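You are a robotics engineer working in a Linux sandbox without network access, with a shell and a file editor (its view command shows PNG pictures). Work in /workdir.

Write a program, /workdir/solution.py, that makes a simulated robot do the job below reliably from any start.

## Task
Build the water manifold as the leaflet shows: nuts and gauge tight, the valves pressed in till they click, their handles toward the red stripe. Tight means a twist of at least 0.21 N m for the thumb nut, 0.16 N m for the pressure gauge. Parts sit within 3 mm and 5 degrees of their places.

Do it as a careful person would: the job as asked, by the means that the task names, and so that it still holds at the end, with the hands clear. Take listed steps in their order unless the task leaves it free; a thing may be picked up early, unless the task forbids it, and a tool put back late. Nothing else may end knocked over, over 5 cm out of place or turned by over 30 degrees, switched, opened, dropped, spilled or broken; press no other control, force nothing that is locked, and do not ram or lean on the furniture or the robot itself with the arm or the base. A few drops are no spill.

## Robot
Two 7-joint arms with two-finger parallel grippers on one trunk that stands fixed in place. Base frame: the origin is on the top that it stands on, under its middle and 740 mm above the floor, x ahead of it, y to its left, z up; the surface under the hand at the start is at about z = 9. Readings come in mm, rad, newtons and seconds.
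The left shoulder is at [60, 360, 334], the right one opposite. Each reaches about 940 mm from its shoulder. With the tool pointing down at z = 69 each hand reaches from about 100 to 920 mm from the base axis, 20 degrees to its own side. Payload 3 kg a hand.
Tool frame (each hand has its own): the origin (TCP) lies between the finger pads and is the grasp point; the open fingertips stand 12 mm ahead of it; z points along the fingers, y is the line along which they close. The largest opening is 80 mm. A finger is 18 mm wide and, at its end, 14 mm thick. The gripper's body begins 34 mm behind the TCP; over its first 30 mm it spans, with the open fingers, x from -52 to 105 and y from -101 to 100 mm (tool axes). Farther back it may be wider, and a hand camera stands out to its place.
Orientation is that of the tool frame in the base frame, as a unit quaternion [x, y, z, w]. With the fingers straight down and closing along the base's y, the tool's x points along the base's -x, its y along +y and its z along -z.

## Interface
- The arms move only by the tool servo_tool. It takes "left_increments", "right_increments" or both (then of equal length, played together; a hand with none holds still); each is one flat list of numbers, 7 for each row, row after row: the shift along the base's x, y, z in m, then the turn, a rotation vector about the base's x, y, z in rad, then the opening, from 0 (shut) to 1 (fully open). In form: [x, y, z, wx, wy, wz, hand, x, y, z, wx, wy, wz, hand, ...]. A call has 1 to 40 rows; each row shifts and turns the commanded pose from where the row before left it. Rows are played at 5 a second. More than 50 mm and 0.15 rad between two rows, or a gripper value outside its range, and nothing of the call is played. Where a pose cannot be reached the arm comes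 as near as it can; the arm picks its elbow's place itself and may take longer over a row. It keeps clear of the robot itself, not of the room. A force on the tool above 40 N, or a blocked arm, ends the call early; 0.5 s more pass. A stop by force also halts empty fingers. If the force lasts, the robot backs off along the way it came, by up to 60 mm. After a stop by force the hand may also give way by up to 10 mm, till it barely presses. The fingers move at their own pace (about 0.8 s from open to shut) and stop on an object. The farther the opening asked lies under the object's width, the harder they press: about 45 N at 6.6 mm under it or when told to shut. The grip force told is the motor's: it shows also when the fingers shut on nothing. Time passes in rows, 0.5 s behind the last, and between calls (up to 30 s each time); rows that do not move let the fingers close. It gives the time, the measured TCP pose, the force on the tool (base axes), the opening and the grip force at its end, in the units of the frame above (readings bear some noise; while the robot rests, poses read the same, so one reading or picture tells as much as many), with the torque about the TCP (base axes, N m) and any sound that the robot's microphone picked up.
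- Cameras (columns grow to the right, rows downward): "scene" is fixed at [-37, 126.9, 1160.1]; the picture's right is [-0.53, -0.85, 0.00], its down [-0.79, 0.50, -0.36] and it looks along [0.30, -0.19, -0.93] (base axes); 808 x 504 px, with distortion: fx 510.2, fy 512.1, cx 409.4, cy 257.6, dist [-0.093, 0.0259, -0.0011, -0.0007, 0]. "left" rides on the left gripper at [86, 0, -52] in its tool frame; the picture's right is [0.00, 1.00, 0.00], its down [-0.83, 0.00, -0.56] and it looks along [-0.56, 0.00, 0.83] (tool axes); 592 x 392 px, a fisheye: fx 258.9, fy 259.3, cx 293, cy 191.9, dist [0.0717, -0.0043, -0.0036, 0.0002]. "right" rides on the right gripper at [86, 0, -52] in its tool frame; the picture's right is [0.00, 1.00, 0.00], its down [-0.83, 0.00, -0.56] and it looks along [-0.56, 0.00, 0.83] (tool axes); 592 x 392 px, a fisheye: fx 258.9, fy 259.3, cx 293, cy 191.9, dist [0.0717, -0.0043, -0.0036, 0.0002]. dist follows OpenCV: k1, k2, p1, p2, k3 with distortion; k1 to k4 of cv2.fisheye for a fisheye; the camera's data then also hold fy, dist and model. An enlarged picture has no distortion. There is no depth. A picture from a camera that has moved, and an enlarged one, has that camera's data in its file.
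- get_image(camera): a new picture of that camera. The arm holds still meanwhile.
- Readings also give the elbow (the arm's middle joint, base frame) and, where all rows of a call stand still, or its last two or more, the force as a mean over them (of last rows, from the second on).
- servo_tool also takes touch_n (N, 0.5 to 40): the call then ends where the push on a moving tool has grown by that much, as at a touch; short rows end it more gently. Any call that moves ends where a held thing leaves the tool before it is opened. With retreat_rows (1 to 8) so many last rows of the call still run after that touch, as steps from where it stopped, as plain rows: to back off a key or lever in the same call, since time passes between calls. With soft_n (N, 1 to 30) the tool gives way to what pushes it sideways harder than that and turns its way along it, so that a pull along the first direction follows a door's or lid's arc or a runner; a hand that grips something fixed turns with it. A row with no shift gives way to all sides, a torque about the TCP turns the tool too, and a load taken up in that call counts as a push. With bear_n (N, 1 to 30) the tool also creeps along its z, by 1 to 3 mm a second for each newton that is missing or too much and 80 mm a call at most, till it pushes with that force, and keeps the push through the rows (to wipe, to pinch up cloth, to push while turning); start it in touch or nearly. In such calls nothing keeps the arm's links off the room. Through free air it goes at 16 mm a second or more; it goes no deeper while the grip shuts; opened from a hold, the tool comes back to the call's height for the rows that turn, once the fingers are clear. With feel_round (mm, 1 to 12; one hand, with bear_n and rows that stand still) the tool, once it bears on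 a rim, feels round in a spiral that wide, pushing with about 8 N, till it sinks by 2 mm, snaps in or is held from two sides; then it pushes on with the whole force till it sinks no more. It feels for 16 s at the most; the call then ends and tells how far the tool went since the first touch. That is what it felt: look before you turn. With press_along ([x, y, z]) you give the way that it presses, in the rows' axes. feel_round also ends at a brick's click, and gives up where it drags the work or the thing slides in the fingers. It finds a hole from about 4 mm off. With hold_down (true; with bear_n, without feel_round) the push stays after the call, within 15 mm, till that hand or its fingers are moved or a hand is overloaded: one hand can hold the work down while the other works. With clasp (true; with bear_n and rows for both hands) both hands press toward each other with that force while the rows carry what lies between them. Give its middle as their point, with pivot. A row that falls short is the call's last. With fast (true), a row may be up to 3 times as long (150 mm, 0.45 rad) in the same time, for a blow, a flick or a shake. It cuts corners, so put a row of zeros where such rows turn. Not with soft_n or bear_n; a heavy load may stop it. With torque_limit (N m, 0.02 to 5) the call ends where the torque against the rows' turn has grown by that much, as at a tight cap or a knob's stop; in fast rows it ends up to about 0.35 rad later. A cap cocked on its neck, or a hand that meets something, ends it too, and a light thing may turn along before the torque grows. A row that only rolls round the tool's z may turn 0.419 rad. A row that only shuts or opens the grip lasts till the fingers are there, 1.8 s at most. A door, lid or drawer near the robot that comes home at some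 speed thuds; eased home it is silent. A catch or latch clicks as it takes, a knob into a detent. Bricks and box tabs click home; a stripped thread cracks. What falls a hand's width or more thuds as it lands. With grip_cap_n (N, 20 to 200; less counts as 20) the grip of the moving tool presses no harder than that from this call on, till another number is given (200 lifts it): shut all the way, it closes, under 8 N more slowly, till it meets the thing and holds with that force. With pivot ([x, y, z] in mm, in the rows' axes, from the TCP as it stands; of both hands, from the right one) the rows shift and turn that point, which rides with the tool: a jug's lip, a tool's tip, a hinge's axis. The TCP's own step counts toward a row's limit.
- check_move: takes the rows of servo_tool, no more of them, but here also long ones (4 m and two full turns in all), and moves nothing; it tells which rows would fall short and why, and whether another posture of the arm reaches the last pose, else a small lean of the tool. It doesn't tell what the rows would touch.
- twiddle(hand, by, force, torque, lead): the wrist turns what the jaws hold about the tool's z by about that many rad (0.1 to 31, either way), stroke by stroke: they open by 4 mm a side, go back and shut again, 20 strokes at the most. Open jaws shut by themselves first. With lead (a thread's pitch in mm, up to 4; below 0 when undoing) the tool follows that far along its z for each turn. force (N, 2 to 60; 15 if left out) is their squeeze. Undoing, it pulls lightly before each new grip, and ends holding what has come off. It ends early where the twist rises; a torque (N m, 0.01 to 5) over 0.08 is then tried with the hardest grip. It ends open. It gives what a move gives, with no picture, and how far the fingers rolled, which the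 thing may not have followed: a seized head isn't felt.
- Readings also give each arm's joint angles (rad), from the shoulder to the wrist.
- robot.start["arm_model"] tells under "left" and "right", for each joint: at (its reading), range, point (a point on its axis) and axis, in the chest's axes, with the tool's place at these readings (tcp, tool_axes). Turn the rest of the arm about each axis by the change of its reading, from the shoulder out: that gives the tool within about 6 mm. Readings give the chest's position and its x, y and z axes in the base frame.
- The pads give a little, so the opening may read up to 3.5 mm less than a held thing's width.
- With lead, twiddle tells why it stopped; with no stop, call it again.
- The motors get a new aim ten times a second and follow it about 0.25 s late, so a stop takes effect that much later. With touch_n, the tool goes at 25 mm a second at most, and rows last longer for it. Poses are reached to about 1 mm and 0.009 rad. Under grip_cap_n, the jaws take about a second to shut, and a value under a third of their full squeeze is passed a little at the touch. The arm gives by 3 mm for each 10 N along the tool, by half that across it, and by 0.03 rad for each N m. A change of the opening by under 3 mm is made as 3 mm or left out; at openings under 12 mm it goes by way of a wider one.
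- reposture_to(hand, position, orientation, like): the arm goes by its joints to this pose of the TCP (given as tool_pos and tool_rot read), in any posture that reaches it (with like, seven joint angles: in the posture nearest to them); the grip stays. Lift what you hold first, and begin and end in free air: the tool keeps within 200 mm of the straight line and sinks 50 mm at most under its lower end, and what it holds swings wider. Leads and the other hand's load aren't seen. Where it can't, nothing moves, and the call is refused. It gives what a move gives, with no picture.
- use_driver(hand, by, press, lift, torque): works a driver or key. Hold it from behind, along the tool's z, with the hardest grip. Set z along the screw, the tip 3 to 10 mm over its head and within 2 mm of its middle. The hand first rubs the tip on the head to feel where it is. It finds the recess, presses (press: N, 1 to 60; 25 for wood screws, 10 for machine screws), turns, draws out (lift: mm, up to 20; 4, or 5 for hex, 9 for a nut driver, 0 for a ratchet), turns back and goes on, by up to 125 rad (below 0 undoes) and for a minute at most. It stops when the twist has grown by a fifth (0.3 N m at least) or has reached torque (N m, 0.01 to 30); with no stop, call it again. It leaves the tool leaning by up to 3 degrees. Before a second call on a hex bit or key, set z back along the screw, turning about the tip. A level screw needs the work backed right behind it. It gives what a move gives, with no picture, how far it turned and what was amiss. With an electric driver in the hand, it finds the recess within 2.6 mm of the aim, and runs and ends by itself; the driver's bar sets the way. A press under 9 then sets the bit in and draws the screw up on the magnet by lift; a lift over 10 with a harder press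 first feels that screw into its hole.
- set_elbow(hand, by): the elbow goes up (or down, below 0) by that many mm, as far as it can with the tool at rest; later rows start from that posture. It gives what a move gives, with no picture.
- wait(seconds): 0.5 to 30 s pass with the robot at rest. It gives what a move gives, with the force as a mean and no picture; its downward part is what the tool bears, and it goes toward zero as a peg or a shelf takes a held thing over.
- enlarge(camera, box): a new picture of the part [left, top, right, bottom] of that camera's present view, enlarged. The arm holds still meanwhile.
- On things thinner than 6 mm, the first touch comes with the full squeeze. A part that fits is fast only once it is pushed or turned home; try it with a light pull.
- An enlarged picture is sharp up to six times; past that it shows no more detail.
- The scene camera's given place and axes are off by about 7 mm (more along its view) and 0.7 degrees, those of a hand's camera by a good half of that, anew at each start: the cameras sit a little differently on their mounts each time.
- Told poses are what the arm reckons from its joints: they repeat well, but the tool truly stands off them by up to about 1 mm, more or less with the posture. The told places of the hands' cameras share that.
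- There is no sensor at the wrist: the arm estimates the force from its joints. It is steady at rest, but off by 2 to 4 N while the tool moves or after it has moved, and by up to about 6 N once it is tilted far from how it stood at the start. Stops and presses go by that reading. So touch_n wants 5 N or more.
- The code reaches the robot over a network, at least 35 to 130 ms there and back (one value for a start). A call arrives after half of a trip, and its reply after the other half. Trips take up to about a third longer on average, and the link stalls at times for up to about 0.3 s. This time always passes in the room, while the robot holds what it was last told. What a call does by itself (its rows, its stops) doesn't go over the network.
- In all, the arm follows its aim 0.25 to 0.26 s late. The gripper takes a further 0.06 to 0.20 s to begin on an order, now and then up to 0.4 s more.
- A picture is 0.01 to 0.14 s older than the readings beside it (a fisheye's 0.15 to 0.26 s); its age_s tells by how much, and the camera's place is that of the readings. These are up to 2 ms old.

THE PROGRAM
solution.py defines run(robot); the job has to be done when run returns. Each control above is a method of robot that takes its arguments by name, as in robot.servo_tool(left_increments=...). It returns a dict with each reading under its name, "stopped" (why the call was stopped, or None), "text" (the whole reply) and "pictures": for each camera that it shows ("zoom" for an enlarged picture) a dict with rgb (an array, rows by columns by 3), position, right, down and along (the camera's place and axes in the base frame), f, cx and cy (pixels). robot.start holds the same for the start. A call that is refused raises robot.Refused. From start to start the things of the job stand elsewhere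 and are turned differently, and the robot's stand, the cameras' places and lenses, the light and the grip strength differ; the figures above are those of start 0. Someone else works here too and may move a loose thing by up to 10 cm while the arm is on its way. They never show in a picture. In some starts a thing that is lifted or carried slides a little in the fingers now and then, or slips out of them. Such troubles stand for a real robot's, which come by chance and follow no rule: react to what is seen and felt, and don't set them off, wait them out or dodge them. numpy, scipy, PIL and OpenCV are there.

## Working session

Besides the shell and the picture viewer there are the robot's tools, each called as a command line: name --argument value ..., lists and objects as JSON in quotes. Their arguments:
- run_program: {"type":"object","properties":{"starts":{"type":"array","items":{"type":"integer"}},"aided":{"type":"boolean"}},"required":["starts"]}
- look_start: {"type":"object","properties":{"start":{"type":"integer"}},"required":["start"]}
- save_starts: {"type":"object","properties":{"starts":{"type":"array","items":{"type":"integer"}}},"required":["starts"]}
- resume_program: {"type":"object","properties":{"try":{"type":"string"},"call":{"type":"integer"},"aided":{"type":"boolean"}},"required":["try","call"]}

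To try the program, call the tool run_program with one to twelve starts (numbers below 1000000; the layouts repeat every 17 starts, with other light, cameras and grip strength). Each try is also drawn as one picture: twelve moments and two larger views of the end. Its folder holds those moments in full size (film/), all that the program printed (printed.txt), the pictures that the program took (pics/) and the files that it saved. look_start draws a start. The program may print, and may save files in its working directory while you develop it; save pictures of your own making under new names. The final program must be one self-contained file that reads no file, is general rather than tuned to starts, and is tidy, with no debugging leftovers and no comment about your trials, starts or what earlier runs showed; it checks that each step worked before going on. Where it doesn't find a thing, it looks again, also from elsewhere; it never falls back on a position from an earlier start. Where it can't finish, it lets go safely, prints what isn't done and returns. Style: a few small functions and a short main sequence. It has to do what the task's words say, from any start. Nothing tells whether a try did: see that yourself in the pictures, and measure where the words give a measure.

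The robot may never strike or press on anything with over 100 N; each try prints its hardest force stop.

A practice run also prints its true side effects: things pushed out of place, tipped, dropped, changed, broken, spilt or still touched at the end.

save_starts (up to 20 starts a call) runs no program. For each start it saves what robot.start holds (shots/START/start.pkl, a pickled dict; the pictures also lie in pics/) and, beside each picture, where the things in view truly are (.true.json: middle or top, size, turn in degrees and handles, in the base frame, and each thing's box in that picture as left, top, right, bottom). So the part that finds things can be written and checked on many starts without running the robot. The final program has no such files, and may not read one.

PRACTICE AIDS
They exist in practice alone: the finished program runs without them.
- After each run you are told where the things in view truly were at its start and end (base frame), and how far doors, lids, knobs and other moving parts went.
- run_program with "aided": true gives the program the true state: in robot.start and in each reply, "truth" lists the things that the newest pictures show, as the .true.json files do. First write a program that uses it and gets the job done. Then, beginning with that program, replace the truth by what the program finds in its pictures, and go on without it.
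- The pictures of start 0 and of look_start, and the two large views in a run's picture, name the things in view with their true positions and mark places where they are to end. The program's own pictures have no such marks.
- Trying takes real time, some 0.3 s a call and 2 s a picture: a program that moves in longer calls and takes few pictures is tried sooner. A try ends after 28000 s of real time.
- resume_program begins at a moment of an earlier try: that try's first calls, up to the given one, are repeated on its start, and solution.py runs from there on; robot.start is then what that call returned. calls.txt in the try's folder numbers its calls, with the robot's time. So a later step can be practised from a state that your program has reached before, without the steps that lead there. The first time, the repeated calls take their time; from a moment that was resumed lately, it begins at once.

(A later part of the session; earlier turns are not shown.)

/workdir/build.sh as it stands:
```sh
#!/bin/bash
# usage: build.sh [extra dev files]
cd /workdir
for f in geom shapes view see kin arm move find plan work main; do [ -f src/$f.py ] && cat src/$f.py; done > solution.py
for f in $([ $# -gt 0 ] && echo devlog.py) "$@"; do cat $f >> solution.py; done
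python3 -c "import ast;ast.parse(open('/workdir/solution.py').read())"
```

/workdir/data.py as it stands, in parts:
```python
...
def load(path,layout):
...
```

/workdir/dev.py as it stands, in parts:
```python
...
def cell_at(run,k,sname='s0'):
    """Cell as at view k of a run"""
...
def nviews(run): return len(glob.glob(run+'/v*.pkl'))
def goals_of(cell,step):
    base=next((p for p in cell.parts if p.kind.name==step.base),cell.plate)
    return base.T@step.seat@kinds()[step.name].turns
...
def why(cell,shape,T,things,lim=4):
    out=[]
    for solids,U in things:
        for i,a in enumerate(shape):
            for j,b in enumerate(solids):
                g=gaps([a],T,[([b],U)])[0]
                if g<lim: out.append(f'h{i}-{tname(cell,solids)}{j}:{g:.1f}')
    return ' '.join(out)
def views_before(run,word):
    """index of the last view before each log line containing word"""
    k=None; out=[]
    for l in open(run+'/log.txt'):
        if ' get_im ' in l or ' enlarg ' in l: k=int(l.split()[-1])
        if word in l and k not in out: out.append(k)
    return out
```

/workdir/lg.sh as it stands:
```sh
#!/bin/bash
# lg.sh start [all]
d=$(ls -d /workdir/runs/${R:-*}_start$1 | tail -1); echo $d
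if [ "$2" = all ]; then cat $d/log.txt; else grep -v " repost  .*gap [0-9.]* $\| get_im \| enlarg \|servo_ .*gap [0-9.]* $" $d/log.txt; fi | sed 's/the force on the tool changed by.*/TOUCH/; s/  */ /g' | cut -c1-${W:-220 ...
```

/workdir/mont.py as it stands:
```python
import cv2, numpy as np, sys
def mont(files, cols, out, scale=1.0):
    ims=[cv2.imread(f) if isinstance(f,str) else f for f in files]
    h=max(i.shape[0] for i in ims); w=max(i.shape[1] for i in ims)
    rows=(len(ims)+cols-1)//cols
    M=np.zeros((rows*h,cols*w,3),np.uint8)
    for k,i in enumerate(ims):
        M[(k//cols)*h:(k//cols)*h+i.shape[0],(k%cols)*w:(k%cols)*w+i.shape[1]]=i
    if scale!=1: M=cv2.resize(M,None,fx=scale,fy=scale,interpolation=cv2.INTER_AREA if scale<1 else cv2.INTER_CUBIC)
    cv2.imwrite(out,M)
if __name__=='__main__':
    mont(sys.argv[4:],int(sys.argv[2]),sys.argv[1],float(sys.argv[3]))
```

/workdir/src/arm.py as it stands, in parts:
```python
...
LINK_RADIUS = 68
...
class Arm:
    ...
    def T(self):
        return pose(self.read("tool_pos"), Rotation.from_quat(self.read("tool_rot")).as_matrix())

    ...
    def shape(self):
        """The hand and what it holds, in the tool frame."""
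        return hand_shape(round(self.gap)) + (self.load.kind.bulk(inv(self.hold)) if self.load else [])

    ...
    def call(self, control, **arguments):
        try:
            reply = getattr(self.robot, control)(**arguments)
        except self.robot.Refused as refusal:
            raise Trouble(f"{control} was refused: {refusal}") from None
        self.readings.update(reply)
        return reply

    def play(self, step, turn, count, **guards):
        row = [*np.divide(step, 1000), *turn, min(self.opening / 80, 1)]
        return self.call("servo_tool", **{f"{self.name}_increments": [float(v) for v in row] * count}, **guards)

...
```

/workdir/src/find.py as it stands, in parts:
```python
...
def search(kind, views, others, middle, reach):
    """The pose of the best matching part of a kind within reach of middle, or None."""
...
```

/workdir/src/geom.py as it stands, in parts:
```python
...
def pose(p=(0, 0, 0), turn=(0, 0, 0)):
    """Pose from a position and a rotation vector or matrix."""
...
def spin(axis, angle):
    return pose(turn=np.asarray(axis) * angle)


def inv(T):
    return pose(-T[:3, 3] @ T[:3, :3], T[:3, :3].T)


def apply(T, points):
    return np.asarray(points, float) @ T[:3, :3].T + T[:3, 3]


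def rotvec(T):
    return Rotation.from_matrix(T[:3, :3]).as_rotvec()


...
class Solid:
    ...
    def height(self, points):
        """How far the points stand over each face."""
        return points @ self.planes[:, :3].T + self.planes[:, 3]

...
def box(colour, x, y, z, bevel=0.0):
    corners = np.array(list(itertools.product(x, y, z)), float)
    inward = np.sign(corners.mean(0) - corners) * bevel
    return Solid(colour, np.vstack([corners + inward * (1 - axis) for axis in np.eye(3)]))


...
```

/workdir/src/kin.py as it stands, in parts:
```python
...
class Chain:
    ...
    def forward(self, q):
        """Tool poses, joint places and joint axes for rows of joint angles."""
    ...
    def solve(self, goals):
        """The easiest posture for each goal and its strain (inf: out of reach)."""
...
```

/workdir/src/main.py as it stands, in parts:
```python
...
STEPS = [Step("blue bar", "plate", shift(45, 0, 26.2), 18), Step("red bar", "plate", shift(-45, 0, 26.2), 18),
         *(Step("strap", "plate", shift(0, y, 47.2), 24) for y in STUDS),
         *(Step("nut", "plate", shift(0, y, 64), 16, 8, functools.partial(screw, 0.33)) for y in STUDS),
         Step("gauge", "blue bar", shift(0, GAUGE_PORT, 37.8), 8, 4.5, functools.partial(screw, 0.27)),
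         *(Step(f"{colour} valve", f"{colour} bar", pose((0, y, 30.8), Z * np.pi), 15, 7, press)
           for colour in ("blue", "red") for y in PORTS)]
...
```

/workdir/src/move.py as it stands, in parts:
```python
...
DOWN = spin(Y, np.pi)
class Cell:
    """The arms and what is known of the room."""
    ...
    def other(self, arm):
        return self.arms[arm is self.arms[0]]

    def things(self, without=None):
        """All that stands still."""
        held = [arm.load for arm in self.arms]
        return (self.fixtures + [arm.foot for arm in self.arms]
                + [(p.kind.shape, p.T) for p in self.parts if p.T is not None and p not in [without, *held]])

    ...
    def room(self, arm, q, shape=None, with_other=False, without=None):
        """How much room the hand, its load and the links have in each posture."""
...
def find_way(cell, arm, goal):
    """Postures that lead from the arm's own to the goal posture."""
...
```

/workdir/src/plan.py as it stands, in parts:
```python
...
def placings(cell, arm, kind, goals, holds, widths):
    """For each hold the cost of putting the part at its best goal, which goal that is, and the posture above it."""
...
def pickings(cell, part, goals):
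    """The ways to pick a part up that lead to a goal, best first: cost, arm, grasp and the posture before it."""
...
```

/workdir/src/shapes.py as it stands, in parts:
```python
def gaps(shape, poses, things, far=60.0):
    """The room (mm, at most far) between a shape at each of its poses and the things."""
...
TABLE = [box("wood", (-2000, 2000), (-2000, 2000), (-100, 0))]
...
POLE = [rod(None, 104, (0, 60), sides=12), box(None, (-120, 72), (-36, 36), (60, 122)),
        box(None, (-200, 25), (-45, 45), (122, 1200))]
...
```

```bash
cd /workdir && R=018 W=200 ./lg.sh 7 | grep -n -A75 "SAVED s2" | tail -80
```

```text
47:SAVED s2 call 124
48- # check strap [1.28] [1.89] q 0.69 ERR [ -5.3 -10.7 -0.5] tilt 0/0
49- # pick strap left 1.5 24 [ 0. 0. 15.] [ 0. 0. -1.] [ 0. 0. -1.]
50- # last look [-0.46 1.09 0. ] [ 0. -0. -0.04] q 0.76 ERR [-5.7 -9.6 -0.5] tilt 0/0
51- # hold strap [0.02 0.11 0.02] [ 0. -0.01 -0.04] q 0.42 ERR [-4.6 -9.4 0.5] tilt 0/0
52- # hold strap [0.01 0.15 0.03] [ 0.01 -0.06 0.1 ] q 0.54 ERR [-10.9 -0.1 -0.6] tilt 0/0
53- # aim [-0.07 -0.5 0.23] q 0.60
54- # hold strap [ 0.01 0.04 -0.1 ] [ 0. -0. 0.05] q 0.66 ERR [-11.3 0.1 0.3] tilt 0/0
55- # aim [-0.16 -0.57 0.14] q 0.62
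56-151 234s/421 L servo_ {'touch_n': 6} d=[ -0. 0.08 -29.82] [340. 143.8 86.1] F [-0.6 0.4 1. ] gap 23.3 stopped in row 4 (left hand): TOUCH
57- # left [-0.7 -0.48 23.62]
58-152 251s/445 L servo_ {'bear_n': 8, 'feel_round': 3, 'press_along': [0, 0, -1]} d=[0. 0. 0.] [339.9 146.3 86.1] F [-5. 0.8 10.4] gap 23.3 the left tool went since the first touch: [-0.3, 2.6, 0.0]
59- # left after feeling [-0.8 2.02 23.62]
60- # TROUBLE the strap does not go in
61- # hold strap [-0.01 0.05 -0.12] [ 0. -0.02 0.07] q 0.67 ERR [-11.4 0.1 -0.5] tilt 0/0
62- # aim [-0.11 -0.53 0.24] q 0.60
63- # hold strap [ 0. 0.09 -0.08] [ 0. -0.01 0.04] q 0.57 ERR [-10.9 0.1 -0.3] tilt 0/0
64- # aim [-0.15 -0.16 0.16] q 0.63
65-162 261s/460 L servo_ {'touch_n': 6} d=[ 0.51 -0.55 -29.7 ] [340.8 144.2 85.9] F [-0.7 -1.4 1.7] gap 23.3 stopped in row 4 (left hand): TOUCH
66- # left [ 0.09 -0.35 23.6 ]
67-163 278s/483 L servo_ {'bear_n': 8, 'feel_round': 3, 'press_along': [0, 0, -1]} d=[0. 0. 0.] [340.7 146.8 86.3] F [-1.8 -1.3 5.4] gap 23.3 the left tool went since the first touch: [-0.3, 2.6, 0.0]
68- # left after feeling [-0.01 2.25 24. ]
69- # TROUBLE the strap does not go in
70-168 289s/500 L servo_ {'touch_n': 6} d=[ -0.31 0.29 -57.16] [521.5 129.8 14.9] F [-0.1 -0.4 2.7] gap 23.3 stopped in row 18 (left hand): TOUCH
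71- # TROUBLE no camera can be brought there
72- # check strap [1.26] [1.83] q 0.75 ERR [ 1.1 -9.2 -0.7] tilt 0/0
73- # pick strap right 0.8 24 [ 0. 0. 15.] [ 0. 0. -1.] [ 0. 0. -1.]
74- # last look [-0.39 2.39 -0. ] [-0. -0. -0.09] q 0.83 ERR [ 0.7 -6.8 -0.7] tilt 0/0
75- # hold strap [-0.04 0.05 -0.13] [ 0. -0.1 -0.02] q 0.28 ERR [ 0.4 -6.7 -0.1] tilt 0/0
76- # hold strap [-0.18 0.01 -0.4 ] [-0. -0.29 0.06] q 0.60 ERR [7.4 0.4 0.1] tilt 0/0
77- # aim [ 0.27 0.05 -0.08] q 0.77
78- # hold strap [-0.2 0.06 -0.34] [ 0. -0.27 0.06] q 0.76 ERR [6.9 0.5 0.5] tilt 1/0
79- # aim [ 0.42 -0.05 -0.12] q 0.77
80-197 328s/548 R servo_ {'touch_n': 6} d=[ -0.33 0.37 -30.35] [342.2 144.8 85.5] F [-0.1 0.2 0.1] gap 23.3 stopped in row 4 (right hand): TOUCH
81- # left [ 0.53 0.03 24.85]
82-198 346s/571 R servo_ {'bear_n': 8, 'feel_round': 3, 'press_along': [0, 0, -1]} d=[0. 0. 0.] [338.7 145.2 85.3] F [ 0.4 -2.3 6.4] gap 23.3 the right tool went since the first touch: [-3.2, 0.3, 0.0]
83- # left after feeling [-2.97 0.43 24.65]
84- # TROUBLE the strap does not go in
85-203 357s/587 R servo_ {'touch_n': 6} d=[ -0. -0.05 -57.43] [521.3 190. 14.5] F [-0.6 -0.7 -0.4] gap 23.3 stopped in row 18 (right hand): TOUCH
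86- # TROUBLE no camera can be brought there
87- # check strap [1.39] [1.84] q 0.91 ERR [ 0.3 -0.7 0.3] tilt 0/0
88- # pick strap left 2.4 24 [ 0. 0. 15.] [ 0. 0. -1.] [-0. 0.01 -1. ]
89- # last look [ 0.24 0.63 -0. ] [-0. -0. -0.06] q 0.99 ERR [ 0.6 -0. 0.3] tilt 0/0
90- # hold strap [ 0.05 -0.06 0.06] [-0. -0.02 -0.05] q 0.93 ERR [ 0.4 -0.7 0.1] tilt 0/0
91- # hold strap [-0.01 -0.03 -0.05] [-0. -0.05 -0.02] q 0.85 ERR [0.5 0.2 1.2] tilt 0/0
92- # aim [ 0.12 -0.26 0.14] q 0.60
93- # hold strap [-0.03 -0.11 -0.15] [-0. -0.02 -0.01] q 0.82 ERR [ 0.6 -0.2 0.4] tilt 0/1
94- # aim [-0.05 -0.29 0.13] q 0.63
95-234 406s/637 L servo_ {'touch_n': 6} d=[ -0.46 -0.06 -30.03] [341.4 144.1 62.9] F [0.3 0.2 1.9] gap 23.5 stopped in row 16 (left hand): TOUCH
96- # left [ 0.46 -0.14 0.53]
97- # sits strap [-0.12 -0.99 1.33] [-0.09 0.44 -0.28] q 0.95 ERR [ 0.7 -0.2 0.9] tilt 0/0
98-SAVED s3 call 241
99- # TROUBLE no camera can be brought there
100- # TROUBLE no camera can be brought there
101- # TROUBLE no camera can be brought there
102- # TROUBLE no camera can be brought there
103- # TROUBLE no camera can be brought there
104- # TROUBLE no camera can be brought there
105- # TROUBLE no camera can be brought there
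106- # TROUBLE no camera can be brought there
107- # END hot water manifold [-45.9 13.2 49.2] -90.0 0
108- # END cold water manifold [44.1 12.1 49.2] -90.0 0
109- # END clamp strap [-214.3 489.4 8.8] 89.0 0
110- # END clamp strap [ -0.7 134.2 56.1] -90.0 0
111- # END hot outlet valve [171. -68.1 12.3] -122.0 91
112- # END hot outlet valve [-233. -74.6 12.2] -52.0 91
113- # END cold outlet valve [-118.3 -300.7 12.4] -170.0 91
114- # END cold outlet valve [ 193.9 -192.1 12.4] -18.0 91
115- # END thumb nut [ 131.7 -344. 30.5] -84.0 0
116- # END pressure gauge [-116. -61.7 21.2] -162.0 0
```

```bash
cd /workdir && R=018 W=230 ./lg.sh 2 | grep -n -A90 "SAVED s6" | grep -v "# check\|# END" | head -70
```

```text
135:SAVED s6 call 315
136-REFUSED left reposture_to was refused: it found no way there; nothing moved
138- # pick gauge left 0.8 50 [ 0. 0. 35.] [ 0. 0. -1.] [-0. 0. -1.]
139-REFUSED left reposture_to was refused: it found no way there; nothing moved
140- # pick gauge left 0.8 50 [ 0. 0. 35.] [ 0. 0. -1.] [-0. 0. -1.]
141-REFUSED left reposture_to was refused: it found no way there; nothing moved
142- # pick gauge left 0.9 50 [ 0. 0. 35.] [ 0. 0. -1.] [-0. 0. -1.]
143-REFUSED left reposture_to was refused: it found no way there; nothing moved
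144- # pick gauge left 2.1 50 [ 0. 0. 35.] [ 0. 0. -1.] [-0. 0. -1.]
145- # TROUBLE the gauge cannot be reached
146-REFUSED left reposture_to was refused: it found no way there; nothing moved
147-REFUSED left reposture_to was refused: it found no way there; nothing moved
149- # pick gauge left 1.0 50 [ 0. 0. 35.] [ 0. 0. -1.] [-0. 0. -1.]
150-REFUSED left reposture_to was refused: it found no way there; nothing moved
151- # pick gauge left 1.4 50 [ 0. 0. 35.] [ 0. 0. -1.] [-0. 0. -1.]
152-REFUSED left reposture_to was refused: it found no way there; nothing moved
153- # pick gauge left 2.0 50 [ 0. 0. 31.] [ 0. 0. -1.] [-0. 0. -1.]
154-REFUSED left reposture_to was refused: it found no way there; nothing moved
155- # pick gauge left 2.6 50 [ 0. 0. 35.] [ 0. 0. -1.] [-0. 0. -1.]
156-REFUSED left reposture_to was refused: it found no way there; nothing moved
157- # pick gauge left 2.7 50 [ 0. 0. 35.] [ 0. 0. -1.] [-0. 0. -1.]
158- # pick gauge left 3.4 50 [ 0. 0. 35.] [ 0. 0. -1.] [-0. 0. -1.]
159-REFUSED left reposture_to was refused: it found no way there; nothing moved
160- # TROUBLE the gauge cannot be reached
162- # pick gauge left 1.6 50 [ 0. 0. 35.] [ 0. 0. -1.] [-0. 0. -1.]
163-REFUSED left reposture_to was refused: it found no way there; nothing moved
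164- # pick gauge left 1.9 50 [ 0. 0. 35.] [ 0. 0. -1.] [-0. 0. -1.]
165-REFUSED left reposture_to was refused: it found no way there; nothing moved
166- # pick gauge left 3.1 50 [ 0. 0. 35.] [ 0. 0. -1.] [-0. 0. -1.]
167-REFUSED left reposture_to was refused: it found no way there; nothing moved
168- # pick gauge left 11.7 50 [ 1. -1.73 34.46] [-0.25 0.43 -0.87] [-0.49 0.12 -0.87]
169-REFUSED right reposture_to was refused: it found no way there; nothing moved
170- # pick gauge right 12.4 50 [ 1.41 -2.45 33.83] [-0.35 0.61 -0.71] [-0.69 0.17 -0.71]
171- # last look [-0.99 -0.01 0. ] [ 0. 0. -0.65] q 0.99 ERR [ 0. 0.1 -0.1] tilt 0/0
172- # hold gauge [-0.02 0.09 0.06] [0.01 0. 0.03] q 0.50 ERR [-0.6 -0.3 -0.6] tilt 0/0
173- # meet [9.49 8.79 9.75] 19 [-1.73 -1. 4.54] [0.43 0.25 0.87] [411.84 -20.23 142.52] [ 0.14 0.84 -0.53] [-0.36 -0.88 -0.32]
174- # hold gauge [-0.3 0.04 -0.46] [0. 0.11 0.01] q 0.20 ERR [0.2 0.5 0.9] tilt 100/100
175- # taker sees [-0.24 0.27 -0.04] [ 0.02 0.05 -0. ] q 0.38 ERR [0.4 0.6 0.6] tilt 100/100
176- # hold gauge [0.2 0.03 0.2 ] [ 0. -0.02 0. ] q 0.57 ERR [0.1 0.6 0.2] tilt 100/100
177- # meet [3.86 4.84 3.88] 50 [ 0. 0. 31.] [ 0. 0. -1.] [ 446.38 -108.69 151.41] [ 0.15 -0.94 -0.31] [-0.16 0.97 -0.2 ]
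178- # hold gauge [0.09 0.01 0.03] [0. 0.02 0. ] q 0.41 ERR [0.1 0.7 0.5] tilt 78/83
179- # taker sees [ 0. -0.07 0.02] [ 0.03 -0.01 0. ] q 0.50 ERR [0. 0.6 0.5] tilt 78/83
180- # hold gauge [-0. -0.03 0.13] [0. 0.03 0. ] q 0.41 ERR [ 0.5 -0. -0.5] tilt 79/83
181- # hold gauge [ 0.02 -0.01 0.03] [0. 0. 0.] q 0.27 ERR [-1.1 -0.4 0. ] tilt 0/4
182- # aim [ 0.26 -0.01 -0.03] q 0.83
183- # hold gauge [-0.11 -0.04 -0.07] [0. 0.01 0. ] q 0.54 ERR [-1.1 -0.1 -0.1] tilt 0/4
184- # aim [-0.01 0.35 -0.02] q 0.54
185-428 1025s/1439 R servo_ {'touch_n': 6} d=[ 0.02 -0.01 -9.6 ] [ 334.9 -123.6 100.1] F [ 1.3 -2.5 -1.6] gap 49.4 stopped in row 5 (right hand): TOUCH
186- # left [-0.02 -0.79 3.7 ]
187-429 1052s/1469 R twiddl {'by': 16.662087534571747, 'lead': 1.35, 'torque': 0.27} [ 334.2 -120.7 99.4] F [ 0.3 1. -0.1] gap 0.0 fingers rolled: 2.443 | strokes: 2 | stopped: the grip shut on nothing
188- # left [-0.72 2.11 3. ]
189-430 1054s/1471 R twiddl {'by': 13.512087534571798, 'lead': 1.35, 'torque': 0.27} [ 334.2 -120.7 99.4] F [0.3 0.9 0.1] gap 0.0 fingers rolled: 0.0 | strokes: 0 | stopped: the jaws are shut, and hold nothing
190- # left [-0.72 2.11 3. ]
191-431 1056s/1472 R twiddl {'by': 13.512087534571798, 'lead': 1.35, 'torque': 0.27} [ 334.2 -120.7 99.4] F [0.3 1. 0. ] gap 0.0 fingers rolled: 0.0 | strokes: 0 | stopped: the jaws are shut, and hold nothing
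192- # left [-0.72 2.11 3. ]
193-432 1058s/1474 R twiddl {'by': 13.512087534571798, 'lead': 1.35, 'torque': 0.27} [ 334.2 -120.7 99.4] F [0.3 0.9 0.1] gap 0.0 fingers rolled: 0.0 | strokes: 0 | stopped: the jaws are shut, and hold nothing
194- # left [-0.72 2.11 3. ]
195- # sits gauge [ 1.41 -0.14 -5.33] [-0.02 -0.03 -0.19] q 0.18 ERR [ 0.3 -0.2 -23.8] tilt 0/4
196- # TROUBLE the gauge does not sit in its place
199- # search gauge [ 266.77 -183.35 38.55] [ 0. -0. 1.] ev 0.16 share 0.27 q 0.08 False ERR [-69.2 -60.3 -65.5] tilt 0/4
200- # search gauge [ 489.69 -137.59 20.96] [ 0. -0. 1.] ev 0.65 share 0.33 q 0.23 False ERR [0.7 2.4 3. ] tilt 0/45
201- # TROUBLE the gauge has been moved
205- # search red valve [ 463.16 -170.88 17.92] [ 1. 0. -0.] ev 2.38 share 0.55 q 0.64 False ERR [ 1.2 0.1 -0.1] tilt 90/91
206- # search gauge [ 495.82 -139.56 20.9 ] [-0. 0. 1.] ev 1.06 share 0.56 q 0.37 False ERR [6.8 0.4 2.9] tilt 0/45
207- # pick gauge right 1.7 50 [ 0. 0. 35.] [ 0. 0. -1.] [-0. -0. -1.]
208- # last look [6.68 0.89 0. ] [ 0. -0. 0.79] q 0.23 ERR [13.5 1.3 2.9] tilt 0/45
209- # TROUBLE the gauge has been moved
213- # search gauge [ 494.85 -140.72 20.93] [ 0. -0. 1.] ev 0.71 share 0.37 q 0.38 False ERR [ 5.9 -0.7 2.9] tilt 0/45
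214- # pick gauge left 3.7 50 [ 0. 0. 35.] [ 0. 0. -1.] [-0. -0. -1.]
215- # last look [-1.11 4.17 -0. ] [0. 0. 1.18] q 0.33 ERR [4.7 3.5 2.9] tilt 0/45
```

```bash
cd /workdir && R=018 W=200 ./lg.sh 7 all | sed -n '/^168 /,/^175 /p;/^238 /,/END/p' | cut -c1-200 | head -40; R=018 W=200 ./lg.sh 4 | sed -n '/SAVED s1/,$p' | head -30
```

```text
168 289s/500 L servo_ {'touch_n': 6} d=[ -0.31 0.29 -57.16] [521.5 129.8 14.9] F [-0.1 -0.4 2.7] gap 23.3 stopped in row 18 (left hand): TOUCH
169 290s/501 L servo_ d=[0. 0. 0.] [521.5 129.8 14.8] F [ 0.4 -0.6 2.4] gap 35.5 
170 292s/503 L servo_ d=[ 0.25 -0.25 60. ] [520.7 130.3 75.1] F [ 0.7 -0.3 -0.8] gap 35.5 
 # TROUBLE no camera can be brought there
171 295s/505 L repost [539.2 160.4 174.2] F [-2.1 -0.1 -0.1] gap 35.5 
173 296s/507 L get_im [539.2 160.3 173.9] F [-2.1 -0.1 -0.1] gap 35.5 41
174 298s/509 L repost [472.2 158.1 168.1] F [-0.6 0.5 0.9] gap 35.5 
176 299s/510 L get_im [472.3 158.3 167.9] F [-0.7 0.5 0.8] gap 35.5 42
 # check strap [1.26] [1.83] q 0.75 ERR [ 1.1 -9.2 -0.7] tilt 0/0
 # pick strap right 0.8 24 [ 0. 0. 15.] [ 0. 0. -1.] [ 0. 0. -1.]
177 302s/514 R servo_ d=[0. 0. 0.] [ 443.4 -257.4 396.9] F [ 0.1 0.9 -0.4] gap 35.1 
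178 305s/516 L repost [404.9 558.3 396.8] F [0.2 0.6 1.9] gap 35.5 
179 308s/518 R repost [521.8 131.7 74.6] F [-1.7 0.4 -0.2] gap 35.1 
181 309s/519 R enlarg {'box': [253, 56, 343, 299]} [522.1 131.6 74.7] F [-0.7 0.3 0.1] gap 35.1 43
 # last look [-0.39 2.39 -0. ] [-0. -0. -0.09] q 0.83 ERR [ 0.7 -6.8 -0.7] tilt 0/0
182 311s/522 R servo_ {'touch_n': 8} d=[ -0.4 2.52 -39.84] [521.6 134. 34.9] F [-0.9 0.8 0. ] gap 35.1 
183 313s/523 R servo_ {'touch_n': 8} d=[ 0.11 0.15 -20.04] [521.6 134. 14.5] F [-1.5 0.3 0.7] gap 35.1 
184 314s/527 R servo_ d=[0. 0. 0.] [521.6 133.9 14.4] F [-0.7 0. -0.2] gap 23.3 
185 316s/529 R servo_ {'touch_n': 15} d=[ 0. 0. 15.] [521.5 134.1 29.6] F [ 0.1 0.2 -1.1] gap 23.3 
186 317s/531 R servo_ d=[ 0.13 -0.21 45. ] [521.3 134. 75.3] F [-1.1 1.3 -0.7] gap 23.3 
188 318s/533 R get_im [521.3 134. 74.8] F [-1.2 1.4 -0.7] gap 23.3 44
 # hold strap [-0.04 0.05 -0.13] [ 0. -0.1 -0.02] q 0.28 ERR [ 0.4 -6.7 -0.1] tilt 0/0
189 321s/537 R repost [367.9 172.9 133.8] F [ 0.2 -0.3 -1.7] gap 23.3 
190 322s/538 R repost [340.4 145.2 106.8] F [-0.1 0.5 -1.5] gap 23.3 
192 323s/540 R get_im [340.8 144.4 106.6] F [-0.4 1.2 -1.3] gap 23.3 45
 # hold strap [-0.18 0.01 -0.4 ] [-0. -0.29 0.06] q 0.60 ERR [7.4 0.4 0.1] tilt 0/0
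 # aim [ 0.27 0.05 -0.08] q 0.77
193 325s/542 R servo_ {'touch_n': 8} d=[ 0.58 0.41 -11.57] [341.4 145.4 94.4] F [-0.8 0.4 -0.6] gap 23.3 
195 326s/544 R get_im [341.5 145.5 94.7] F [-0.8 0.5 -0.6] gap 23.3 46
 # hold strap [-0.2 0.06 -0.34] [ 0. -0.27 0.06] q 0.76 ERR [6.9 0.5 0.5] tilt 1/0
 # aim [ 0.42 -0.05 -0.12] q 0.77
196 327s/546 R servo_ {'touch_n': 8} d=[ 0.17 -0.73 -7.05] [342. 144.4 88. ] F [0.1 0.2 0. ] gap 23.3 
197 328s/548 R servo_ {'touch_n': 6} d=[ -0.33 0.37 -30.35] [342.2 144.8 85.5] F [-0.1 0.2 0.1] gap 23.3 stopped in row 4 (right hand): TOUCH
 # left [ 0.53 0.03 24.85]
198 346s/571 R servo_ {'bear_n': 8, 'feel_round': 3, 'press_along': [0, 0, -1]} d=[0. 0. 0.] [338.7 145.2 85.3] F [ 0.4 -2.3 6.4] gap 23.3 the right tool went since the first touch: [-3.2, 0.3, 0.0]
 # left after feeling [-2.97 0.43 24.65]
199 347s/573 R servo_ {'touch_n': 15} d=[ 0. 0. 20.35] [337.3 144.8 102.2] F [-0.6 -1. -2.1] gap 23.3 
 # TROUBLE the strap does not go in
200 348s/575 R servo_ d=[0. 0. 0.] [337.4 144.8 102.1] F [-0.5 -1.1 -2. ] gap 23.3 
201 351s/579 R repost [511.8 191.2 201.9] F [-0.9 0.1 -0.9] gap 23.3 
SAVED s1 call 110
 # check red bar [2.02] [2.31] q 0.65 ERR [ 0.5 0.6 -0.6] tilt 0/0
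 # check strap [0.88] [1.03] q 0.49 ERR [ 1.1 1.3 -0.6] tilt 0/0
 # check strap [0.61] [1.14] q 0.35 ERR [ 4.8 4.7 -0.5] tilt 180/0
 # pick red bar left 0.3 29 [ 0. 8. 20.] [ 0. 0. -1.] [ 0. 0. -1.]
 # last look [0.02 0.51 0. ] [0. 0. 0.28] q 0.89 ERR [ 0.5 1.1 -0.6] tilt 0/0
 # hold red bar [ 0.14 -0.07 -0.06] [-0. 0.14 -0.14] q 0.92 ERR [ 0.1 0.3 -0.6] tilt 0/0
 # TROUBLE the left arm has no free way
 # TROUBLE the left arm has no free way
 # TROUBLE the left arm has no free way
 # TROUBLE the left arm has no free way
 # TROUBLE the left arm has no free way
 # TROUBLE the left arm has no free way
 # TROUBLE the left arm has no free way
 # TROUBLE the left arm has no free way
 # END hot water manifold [ -4. 71.9 400.1] -45.0 1
 # END cold water manifold [44.5 13.1 49.2] -90.0 0
 # END clamp strap [-37.3 485.6 9. ] 101.0 0
 # END clamp strap [273.1 426.4 9.1] 87.0 0
 # END hot outlet valve [ 186.4 -140.1 12.3] 173.0 91
 # END hot outlet valve [ 186.5 -488.1 12.4] -176.0 91
 # END hot outlet valve [ 229.2 -266.8 12.4] -172.0 91
 # END cold outlet valve [ 250.8 -366.7 12.4] -57.0 91
 # END cold outlet valve [172.3 47.8 12.2] -95.0 91
 # END thumb nut [ 96.4 -303.6 30.3] -128.0 0
 # END thumb nut [ 109.9 -385.5 30.4] -99.0 0
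```

```bash
cd /workdir && cat > /tmp/h.py <<'E'
import re,glob,numpy as np
for s in range(12):
    prev=''
    n=0
    for l in open(f'/workdir/runs/018_start{s}/log.txt'):
        m=re.search(r'# (hold|taker sees|last look).*ERR \[(.*?)\] tilt (\d+)/(\d+)',l)
        if m:
            n+=1
            e=np.array(m[2].split(),float); dt=abs(int(m[3])-int(m[4]))
            if np.abs(e).max()>2.2 or dt>2:
                if prev!='*': print(s,'  prev',prev[:140].strip())
                print(s,re.sub(' +',' ',l[:160].strip())); prev='*'
            else: prev=re.sub(' +',' ',l)
    print(s,'n',n)
E
python3 /tmp/h.py | cut -c1-140 | head -70; grep -l "left the tool\|slipped\|leaves" runs/018_start*/log.txt
```

```text
0 n 44
1 n 0
2   prev # last look [-0.34 0.4 0. ] [-0. 0. -0.03] q 0.96 ERR [-0.4 0.5 -0.5] tilt 0/0
2 # hold red bar [-0.02 0. -0.05] [0. 0.02 0.01] q 0.06 ERR [ 0.9 -0. -1.4] tilt 1/20
2 # hold red bar [-0.01 0.02 -0.05] [ 0. -0.01 -0. ] q 0.11 ERR [-0.6 -4.1 -2.2] tilt 0/11
2 # hold red bar [-0.01 0.02 -0.07] [0. 0.01 0.02] q 0.04 ERR [-0.9 -4.8 -1.2] tilt 0/10
2   prev # hold gauge [0.2 0.03 0.2 ] [ 0. -0.02 0. ] q 0.57 ERR [0.1 0.6 0.2] tilt 100/100
2 # hold gauge [0.09 0.01 0.03] [0. 0.02 0. ] q 0.41 ERR [0.1 0.7 0.5] tilt 78/83
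2 # taker sees [ 0. -0.07 0.02] [ 0.03 -0.01 0. ] q 0.50 ERR [0. 0.6 0.5] tilt 78/83
2 # hold gauge [-0. -0.03 0.13] [0. 0.03 0. ] q 0.41 ERR [ 0.5 -0. -0.5] tilt 79/83
2 # hold gauge [ 0.02 -0.01 0.03] [0. 0. 0.] q 0.27 ERR [-1.1 -0.4 0. ] tilt 0/4
2 # hold gauge [-0.11 -0.04 -0.07] [0. 0.01 0. ] q 0.54 ERR [-1.1 -0.1 -0.1] tilt 0/4
2 # last look [6.68 0.89 0. ] [ 0. -0. 0.79] q 0.23 ERR [13.5 1.3 2.9] tilt 0/45
2 # last look [-1.11 4.17 -0. ] [0. 0. 1.18] q 0.33 ERR [4.7 3.5 2.9] tilt 0/45
2 # last look [-0.58 -2.58 -0. ] [-0. -0. 0.08] q 0.09 ERR [ 4.4 -3.3 2.8] tilt 0/45
2 # last look [1.23 3.79 0. ] [0. 0. 2.41] q 0.37 ERR [6.7 3.2 2.8] tilt 0/45
2 n 40
3 n 0
4 n 7
5 n 39
6 n 16
7   prev # hold red bar [-0.01 -0.06 0.01] [-0. 0.01 -0.07] q 0.74 ERR [ 0.8 -0.6 -0.7] tilt 0/0
7 # last look [-0.46 1.09 0. ] [ 0. -0. -0.04] q 0.76 ERR [-5.7 -9.6 -0.5] tilt 0/0
7 # hold strap [0.02 0.11 0.02] [ 0. -0.01 -0.04] q 0.42 ERR [-4.6 -9.4 0.5] tilt 0/0
7 # hold strap [0.01 0.15 0.03] [ 0.01 -0.06 0.1 ] q 0.54 ERR [-10.9 -0.1 -0.6] tilt 0/0
7 # hold strap [ 0.01 0.04 -0.1 ] [ 0. -0. 0.05] q 0.66 ERR [-11.3 0.1 0.3] tilt 0/0
7 # hold strap [-0.01 0.05 -0.12] [ 0. -0.02 0.07] q 0.67 ERR [-11.4 0.1 -0.5] tilt 0/0
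7 # hold strap [ 0. 0.09 -0.08] [ 0. -0.01 0.04] q 0.57 ERR [-10.9 0.1 -0.3] tilt 0/0
7 # last look [-0.39 2.39 -0. ] [-0. -0. -0.09] q 0.83 ERR [ 0.7 -6.8 -0.7] tilt 0/0
7 # hold strap [-0.04 0.05 -0.13] [ 0. -0.1 -0.02] q 0.28 ERR [ 0.4 -6.7 -0.1] tilt 0/0
7 # hold strap [-0.18 0.01 -0.4 ] [-0. -0.29 0.06] q 0.60 ERR [7.4 0.4 0.1] tilt 0/0
7 # hold strap [-0.2 0.06 -0.34] [ 0. -0.27 0.06] q 0.76 ERR [6.9 0.5 0.5] tilt 1/0
7 n 22
8 n 8
9 n 6
10 n 0
11 n 0
```

```bash
cd /workdir && R=018 W=210 ./lg.sh 2 all | sed -n '/SAVED s1 /,/SAVED s2 /p' | sed -n '1,60p' | grep -v "get_im\|enlarg" | cut -c1-200
```

```text
SAVED s1 call 94
95 159s/265 L repost [320.5 284.4 235.4] F [-0.7 0.5 0.6] gap 80.1 
98 162s/269 L repost [443.8 463. 397. ] F [ 0. -0.7 1.1] gap 80.1 
99 164s/272 R repost [435.6 155.9 286. ] F [-1.2 0.3 2.1] gap 38.0 
100 166s/273 R repost [338.1 225. 219.9] F [ 0.7 -1.1 1.3] gap 38.0 
 # check red bar [1.7] [2.28] q 0.49 ERR [-0.7 7.2 -4.7] tilt 90/0
 # check strap [0.77] [0.92] q 0.64 ERR [-0.1 0.7 -0.5] tilt 0/0
 # search red bar [294.96 292.06 22.45] [-0. -0. 1.] ev 1.86 share 0.92 q 0.82 False ERR [-0. 0.1 -0.5] tilt 0/0
 # pick red bar right 0.9 29 [ 0. 8. 20.] [ 0. 0. -1.] [-0. 0. -1.]
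103 170s/280 R servo_ d=[0. 0. 0.] [338.3 225. 219.9] F [ 1. -1.7 1.6] gap 41.1 
104 171s/280 L repost [443.9 462.5 397.2] F [-0.6 -0.5 1.1] gap 80.1 
105 175s/283 R repost [290.3 292.8 79.5] F [1.3 0.2 1. ] gap 41.1 
 # last look [-0.34 0.4 0. ] [-0. 0. -0.03] q 0.96 ERR [-0.4 0.5 -0.5] tilt 0/0
108 178s/288 R servo_ {'touch_n': 8} d=[ -0.38 -0.3 -39.77] [290.6 292.3 39.4] F [ 1.6 -0.1 0.2] gap 41.1 
109 180s/289 R servo_ {'touch_n': 8} d=[ -0.58 0.11 -19.57] [289.2 292.4 19.6] F [0.3 0.9 0.7] gap 41.1 
110 181s/291 R servo_ d=[0. 0. 0.] [290.3 292. 19.9] F [0. 0.5 1.2] gap 29.9 
111 182s/294 R servo_ {'touch_n': 15} d=[ 0. 0. 15.] [290.1 291.2 33.3] F [ 0.6 0.2 -5. ] gap 29.9 
112 184s/297 R servo_ d=[-0.6 -0.06 44.99] [289.6 291.4 78.9] F [-0.8 0. -4.2] gap 29.9 
 # hold red bar [-0.02 0. -0.05] [0. 0.02 0.01] q 0.06 ERR [ 0.9 -0. -1.4] tilt 1/20
115 186s/302 L repost [443.9 462.5 397.2] F [-0.6 -0.5 1.1] gap 80.1 
116 193s/320 R repost [190.6 36.3 155. ] F [ 0.9 0.4 -1.6] gap 29.9 
117 195s/323 R repost [246.3 -11.5 104. ] F [ 0. -0.2 -0.3] gap 29.9 stopped (right hand): the force on the tool passed its limit at 51 N (the readings are from after the stop); the commanded pose is 
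 # TROUBLE the right arm stopped on its way: stopped (right hand): the force on the tool passed its limit at 51 N (the readings are from after the stop); the commanded pose is now the measured one
118 196s/325 R servo_ d=[0. 0. 0.] [246.3 -10.8 104.5] F [ 0.8 0.3 -0.1] gap 29.9 
119 198s/329 R repost [178.1 1.7 118.8] F [-0.3 0.5 -1.4] gap 29.9 
120 199s/331 R repost [246.2 -31.8 91. ] F [-0.5 0.9 -1.2] gap 29.9 
 # hold red bar [-0.01 0.02 -0.05] [ 0. -0.01 -0. ] q 0.11 ERR [-0.6 -4.1 -2.2] tilt 0/11
 # aim [-0.29 -0.53 -0. ] q 0.33
123 202s/337 R servo_ {'touch_n': 8} d=[ -0.31 -0.35 -17.09] [245.3 -32.4 75.8] F [ 0.5 -0.1 1.1] gap 29.9 
 # hold red bar [-0.01 0.02 -0.07] [0. 0.01 0.02] q 0.04 ERR [-0.9 -4.8 -1.2] tilt 0/10
 # aim [-0.37 -0.43 -0. ] q 0.34
126 204s/344 R servo_ {'touch_n': 8} d=[-0.07 0.43 -8.05] [245.3 -31.9 67.1] F [0.9 0.8 1.5] gap 29.9 
127 207s/348 R servo_ {'touch_n': 6} d=[ 0.13 0.13 -24.05] [245.4 -32.1 55.8] F [0.2 0.4 0.2] gap 29.9 stopped in row 9 (right hand): TOUCH
 # left [-0.03 -0.33 9.75]
128 213s/361 R servo_ {'bear_n': 8, 'feel_round': 3, 'press_along': [0, 0, -1]} d=[0. 0. 0.] [244.5 -35.7 46. ] F [ 0.2 -0.4 -0.8] gap 29.9 the right tool went since the first touch: [-1.6, -4.4, -9.3
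 # left after feeling [-0.93 -3.93 -0.05]
129 215s/362 R servo_ d=[0. 0. 0.] [244.4 -35.7 46. ] F [0.5 0. 1.4] gap 38.0 
130 217s/364 R servo_ d=[-0.75 -5.85 59.71] [244. -41.1 105.1] F [0.6 0.1 1.2] gap 38.0 
133 220s/368 R repost [216.3 -9.9 236.4] F [ 0.6 0.3 -0.8] gap 38.0 
 # sits red bar [ 0.31 0.63 -0.21] [ 0.1 -0.53 0.09] q 0.55 ERR [ 0.4 0.6 -0.4] tilt 1/0
SAVED s2 call 135
```

```bash
cd /workdir && cat > /tmp/a.py <<'E'
import sys; sys.path.insert(0,'/workdir')
from dev import *
run='runs/018_start2'
ks=views_before(run,'pick gauge left'); print(ks)
cell=cell_at(run,ks[0])
for a in cell.arms: print(a.name,a.q,a.T[:3,3])
part=[p for p in cell.parts if p.kind.name=='gauge'][0]; print(part.middle)
for cost,arm,k,q in pickings(cell,part,goals_of(cell,STEPS[6]))[:4]:
    print('%.1f'%cost,arm.name,q,[w for w in find_way(cell,arm,q) or []])
run='runs/018_start4'
k=nviews(run)-1
cell=cell_at(run,k)
for a in cell.arms: print(a.name,a.q,a.T[:3,3],a.load and a.load.kind.name)
arm=cell.arms[0]; kind=arm.load.kind
c,(k,),(q,)=placings(cell,arm,kind,goals_of(cell,STEPS[1]),arm.hold[None],[arm.gap])
print(c,q,cell.room(arm,np.array([arm.q,q]),with_other=True),cell.room(arm,np.array([arm.q,q])))
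print(why(cell,arm.shape(),arm.chain.forward(q[None])[0][0],cell.things(),10))
E
python3 /tmp/a.py; python3 - <<'E'
import json,glob
import numpy as np
for s in range(17):
    t=json.load(open(f'/workdir/shots/{s}/pics/000_scene.true.json'))
    t=t if isinstance(t,list) else t.get('things',t)
    out=[]
    for x in t:
        c=np.array(x['centre'])
        d=min(np.hypot(c[0]-60,c[1]-360),np.hypot(c[0]-60,c[1]+360))
        if d<290 and x['size'][0]<400: out.append('%s(%d,%d)d%d'%(x['name'].split()[-1],c[0],c[1],d))
    print(s,len(t),out)
E
```

```text
[70, 72, 74, 95, 98, 101]
left [ 1.05  0.61  0.23  1.67  0.05  0.84 -1.42] [ 260.85 -299.01  164.94]
right [-0.26 -0.5  -0.01  2.4  -0.    1.25  0.  ] [ 443.49 -463.    396.67]
[ 223.63 -321.73   20.89]
0.4 left [ 1.17  0.78  0.2   1.56 -0.19  0.82 -1.82] [array([ 1.17,  0.78,  0.2 ,  1.56, -0.19,  0.82, -1.82])]
0.8 left [ 1.17  0.77  0.2   1.56 -0.19  0.82 -1.82] [array([ 1.17,  0.77,  0.2 ,  1.56, -0.19,  0.82, -1.82])]
0.8 left [ 1.19  0.77  0.17  1.57 -0.16  0.82 -1.32] [array([ 1.19,  0.77,  0.17,  1.57, -0.16,  0.82, -1.32])]
0.8 left [ 1.22  0.77  0.14  1.57 -0.13  0.82 -0.81] []
left [ 0.02  0.14 -0.04  2.73  0.05  0.27 -0.11] [456.33 374.51  80.48] red bar
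right [ 0.75 -0.5   0.03  2.4   0.01  1.25 -0.02] [341.67 -79.33 397.43] None
[0.16] [ 0.76  0.14  0.19  2.67 -0.05  0.33 -0.58] [59.82 21.83] [59.82 25.67]

0 14 ['manifold(205,161)d246', 'valve(202,-362)d142', 'valve(191,-231)d183', 'valve(210,-490)d198']
1 14 []
2 14 ['manifold(295,292)d244', 'manifold(308,216)d286', 'gauge(224,-322)d168']
3 14 ['manifold(323,279)d275', 'strap(255,550)d272', 'valve(219,-421)d170', 'valve(133,-140)d231']
4 14 ['strap(306,496)d281', 'valve(223,-422)d174']
5 14 ['valve(202,-428)d157', 'valve(207,-247)d185']
6 14 ['valve(225,-233)d208']
7 14 ['strap(126,499)d153', 'valve(223,-291)d177']
8 13 ['strap(211,329)d154', 'valve(234,-316)d179', 'valve(119,-174)d195', 'gauge(157,-132)d247']
9 14 ['valve(163,-107)d273']
10 14 ['valve(158,-88)d289', 'valve(208,-274)d171']
11 14 ['manifold(203,579)d261', 'valve(286,-195)d279']
12 13 ['manifold(269,542)d277', 'valve(102,79)d284']
13 14 ['manifold(312,451)d267', 'valve(153,176)d206', 'valve(103,-136)d228', 'valve(174,-241)d164']
14 14 ['manifold(231,171)d254', 'strap(327,380)d267', 'valve(220,-521)d226', 'gauge(256,-362)d196']
15 14 ['manifold(307,276)d260', 'valve(167,-574)d239', 'gauge(340,-296)d287']
16 13 ['manifold(323,462)d282', 'valve(253,-279)d209']
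```

```bash
cd /workdir && cat > t5.py <<'E'

def run(robot):
    cell=Cell(robot); rng=np.random.default_rng(int(robot.start['left_tool_pos'][1]*10)%1000)
    cell.unseen[0]=([box(None,(100,900),(-900,1100),(0,83)),box(None,(520,900),(-900,1100),(0,265))],np.eye(4))
    env=[(TABLE,np.eye(4)),(POLE,np.eye(4))]+cell.unseen
    def envroom(arm,q):
        links,room=arm.chain.links(q)[:,:8],gaps(arm.shape(),arm.chain.forward(q)[0],env)
        for solids,T in env:
            for s in solids: room=np.minimum(room,s.height(apply(inv(T),links)).max(2).min(1)-LINK_RADIUS)
        return room
    R=[]
    def attempt(arm,q,tag):
        path=np.linspace(arm.q,q,25)
        if envroom(arm,path)[2:].min()<8: return None
        T=arm.chain.forward(q[None])[0][0]; rec=dict(tag=tag,arm=arm.name,q0=arm.q,q=q,other=cell.other(arm).q,T=T)
        try:
            r=arm.call("reposture_to",hand=arm.name,position=T[:3,3].tolist(),like=q.tolist(),orientation=Rotation.from_matrix(T[:3,:3]).as_quat().tolist())
            rec.update(ok=True,stopped=r['stopped'],q1=arm.q)
        except Trouble as e:
            rec.update(ok=False,why=str(e))
            try:
                row=[*((T-arm.T)[:3,3]/1000),*rotvec(T@inv(arm.T)),1.0]
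                rec['check']=robot.check_move(**{arm.name+'_increments':[float(v) for v in row]})['text']
            except robot.Refused as e: rec['check']='REF '+str(e)
        R.append(rec); return rec['ok']
    def repark(arm):
        for _ in range(30):
            lean=rng.uniform(-1.0,-0.1); q=np.array([rng.uniform(-1.4,1.4),lean,0,rng.uniform(1.8,2.6),0,rng.uniform(.6,1.4),rng.uniform(-1.5,0)])
            if cell.room(arm,np.linspace(arm.q,q,12)[3:],with_other=True).min()>10 and envroom(arm,q[None])[0]>50 and attempt(arm,q,'park'): return True
    for rnd in range(22):
        arm=cell.arms[rnd%2]; other=cell.other(arm); repark(other)
        own=rnd%6>=4
        base=(arm if own else other).chain.point[0]*[1,1,0]
        n=80; d=rng.uniform(110,300 if own else 250,n); th=rng.uniform(-1.1,1.1,n)
        P=base+np.stack([d*np.cos(th),d*np.sin(th),rng.uniform(105,150,n)],1)
        tools=np.array([pose(p)@spin(Z,t+rng.normal()*.8)@spin(Y,rng.uniform(0,.9)*(rng.random()<.7))@spin(Z,rng.uniform(0,7))@DOWN for p,t in zip(P,th)])
        q,strain=arm.chain.solve(tools); good=np.isfinite(strain)&(envroom(arm,q)>9)&(cell.room(arm,q,with_other=True)>-12)
        c=0
        for k in np.flatnonzero(good):
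            if attempt(arm,q[k],'own' if own else 'cross') is not None: c+=1
            if c>=12: break
        repark(arm)
        pickle.dump(R,open('R.pkl','wb'))
    print(len(R),sum(r['ok'] for r in R))
E
./build.sh t5.py
```

```text
(no output)
```

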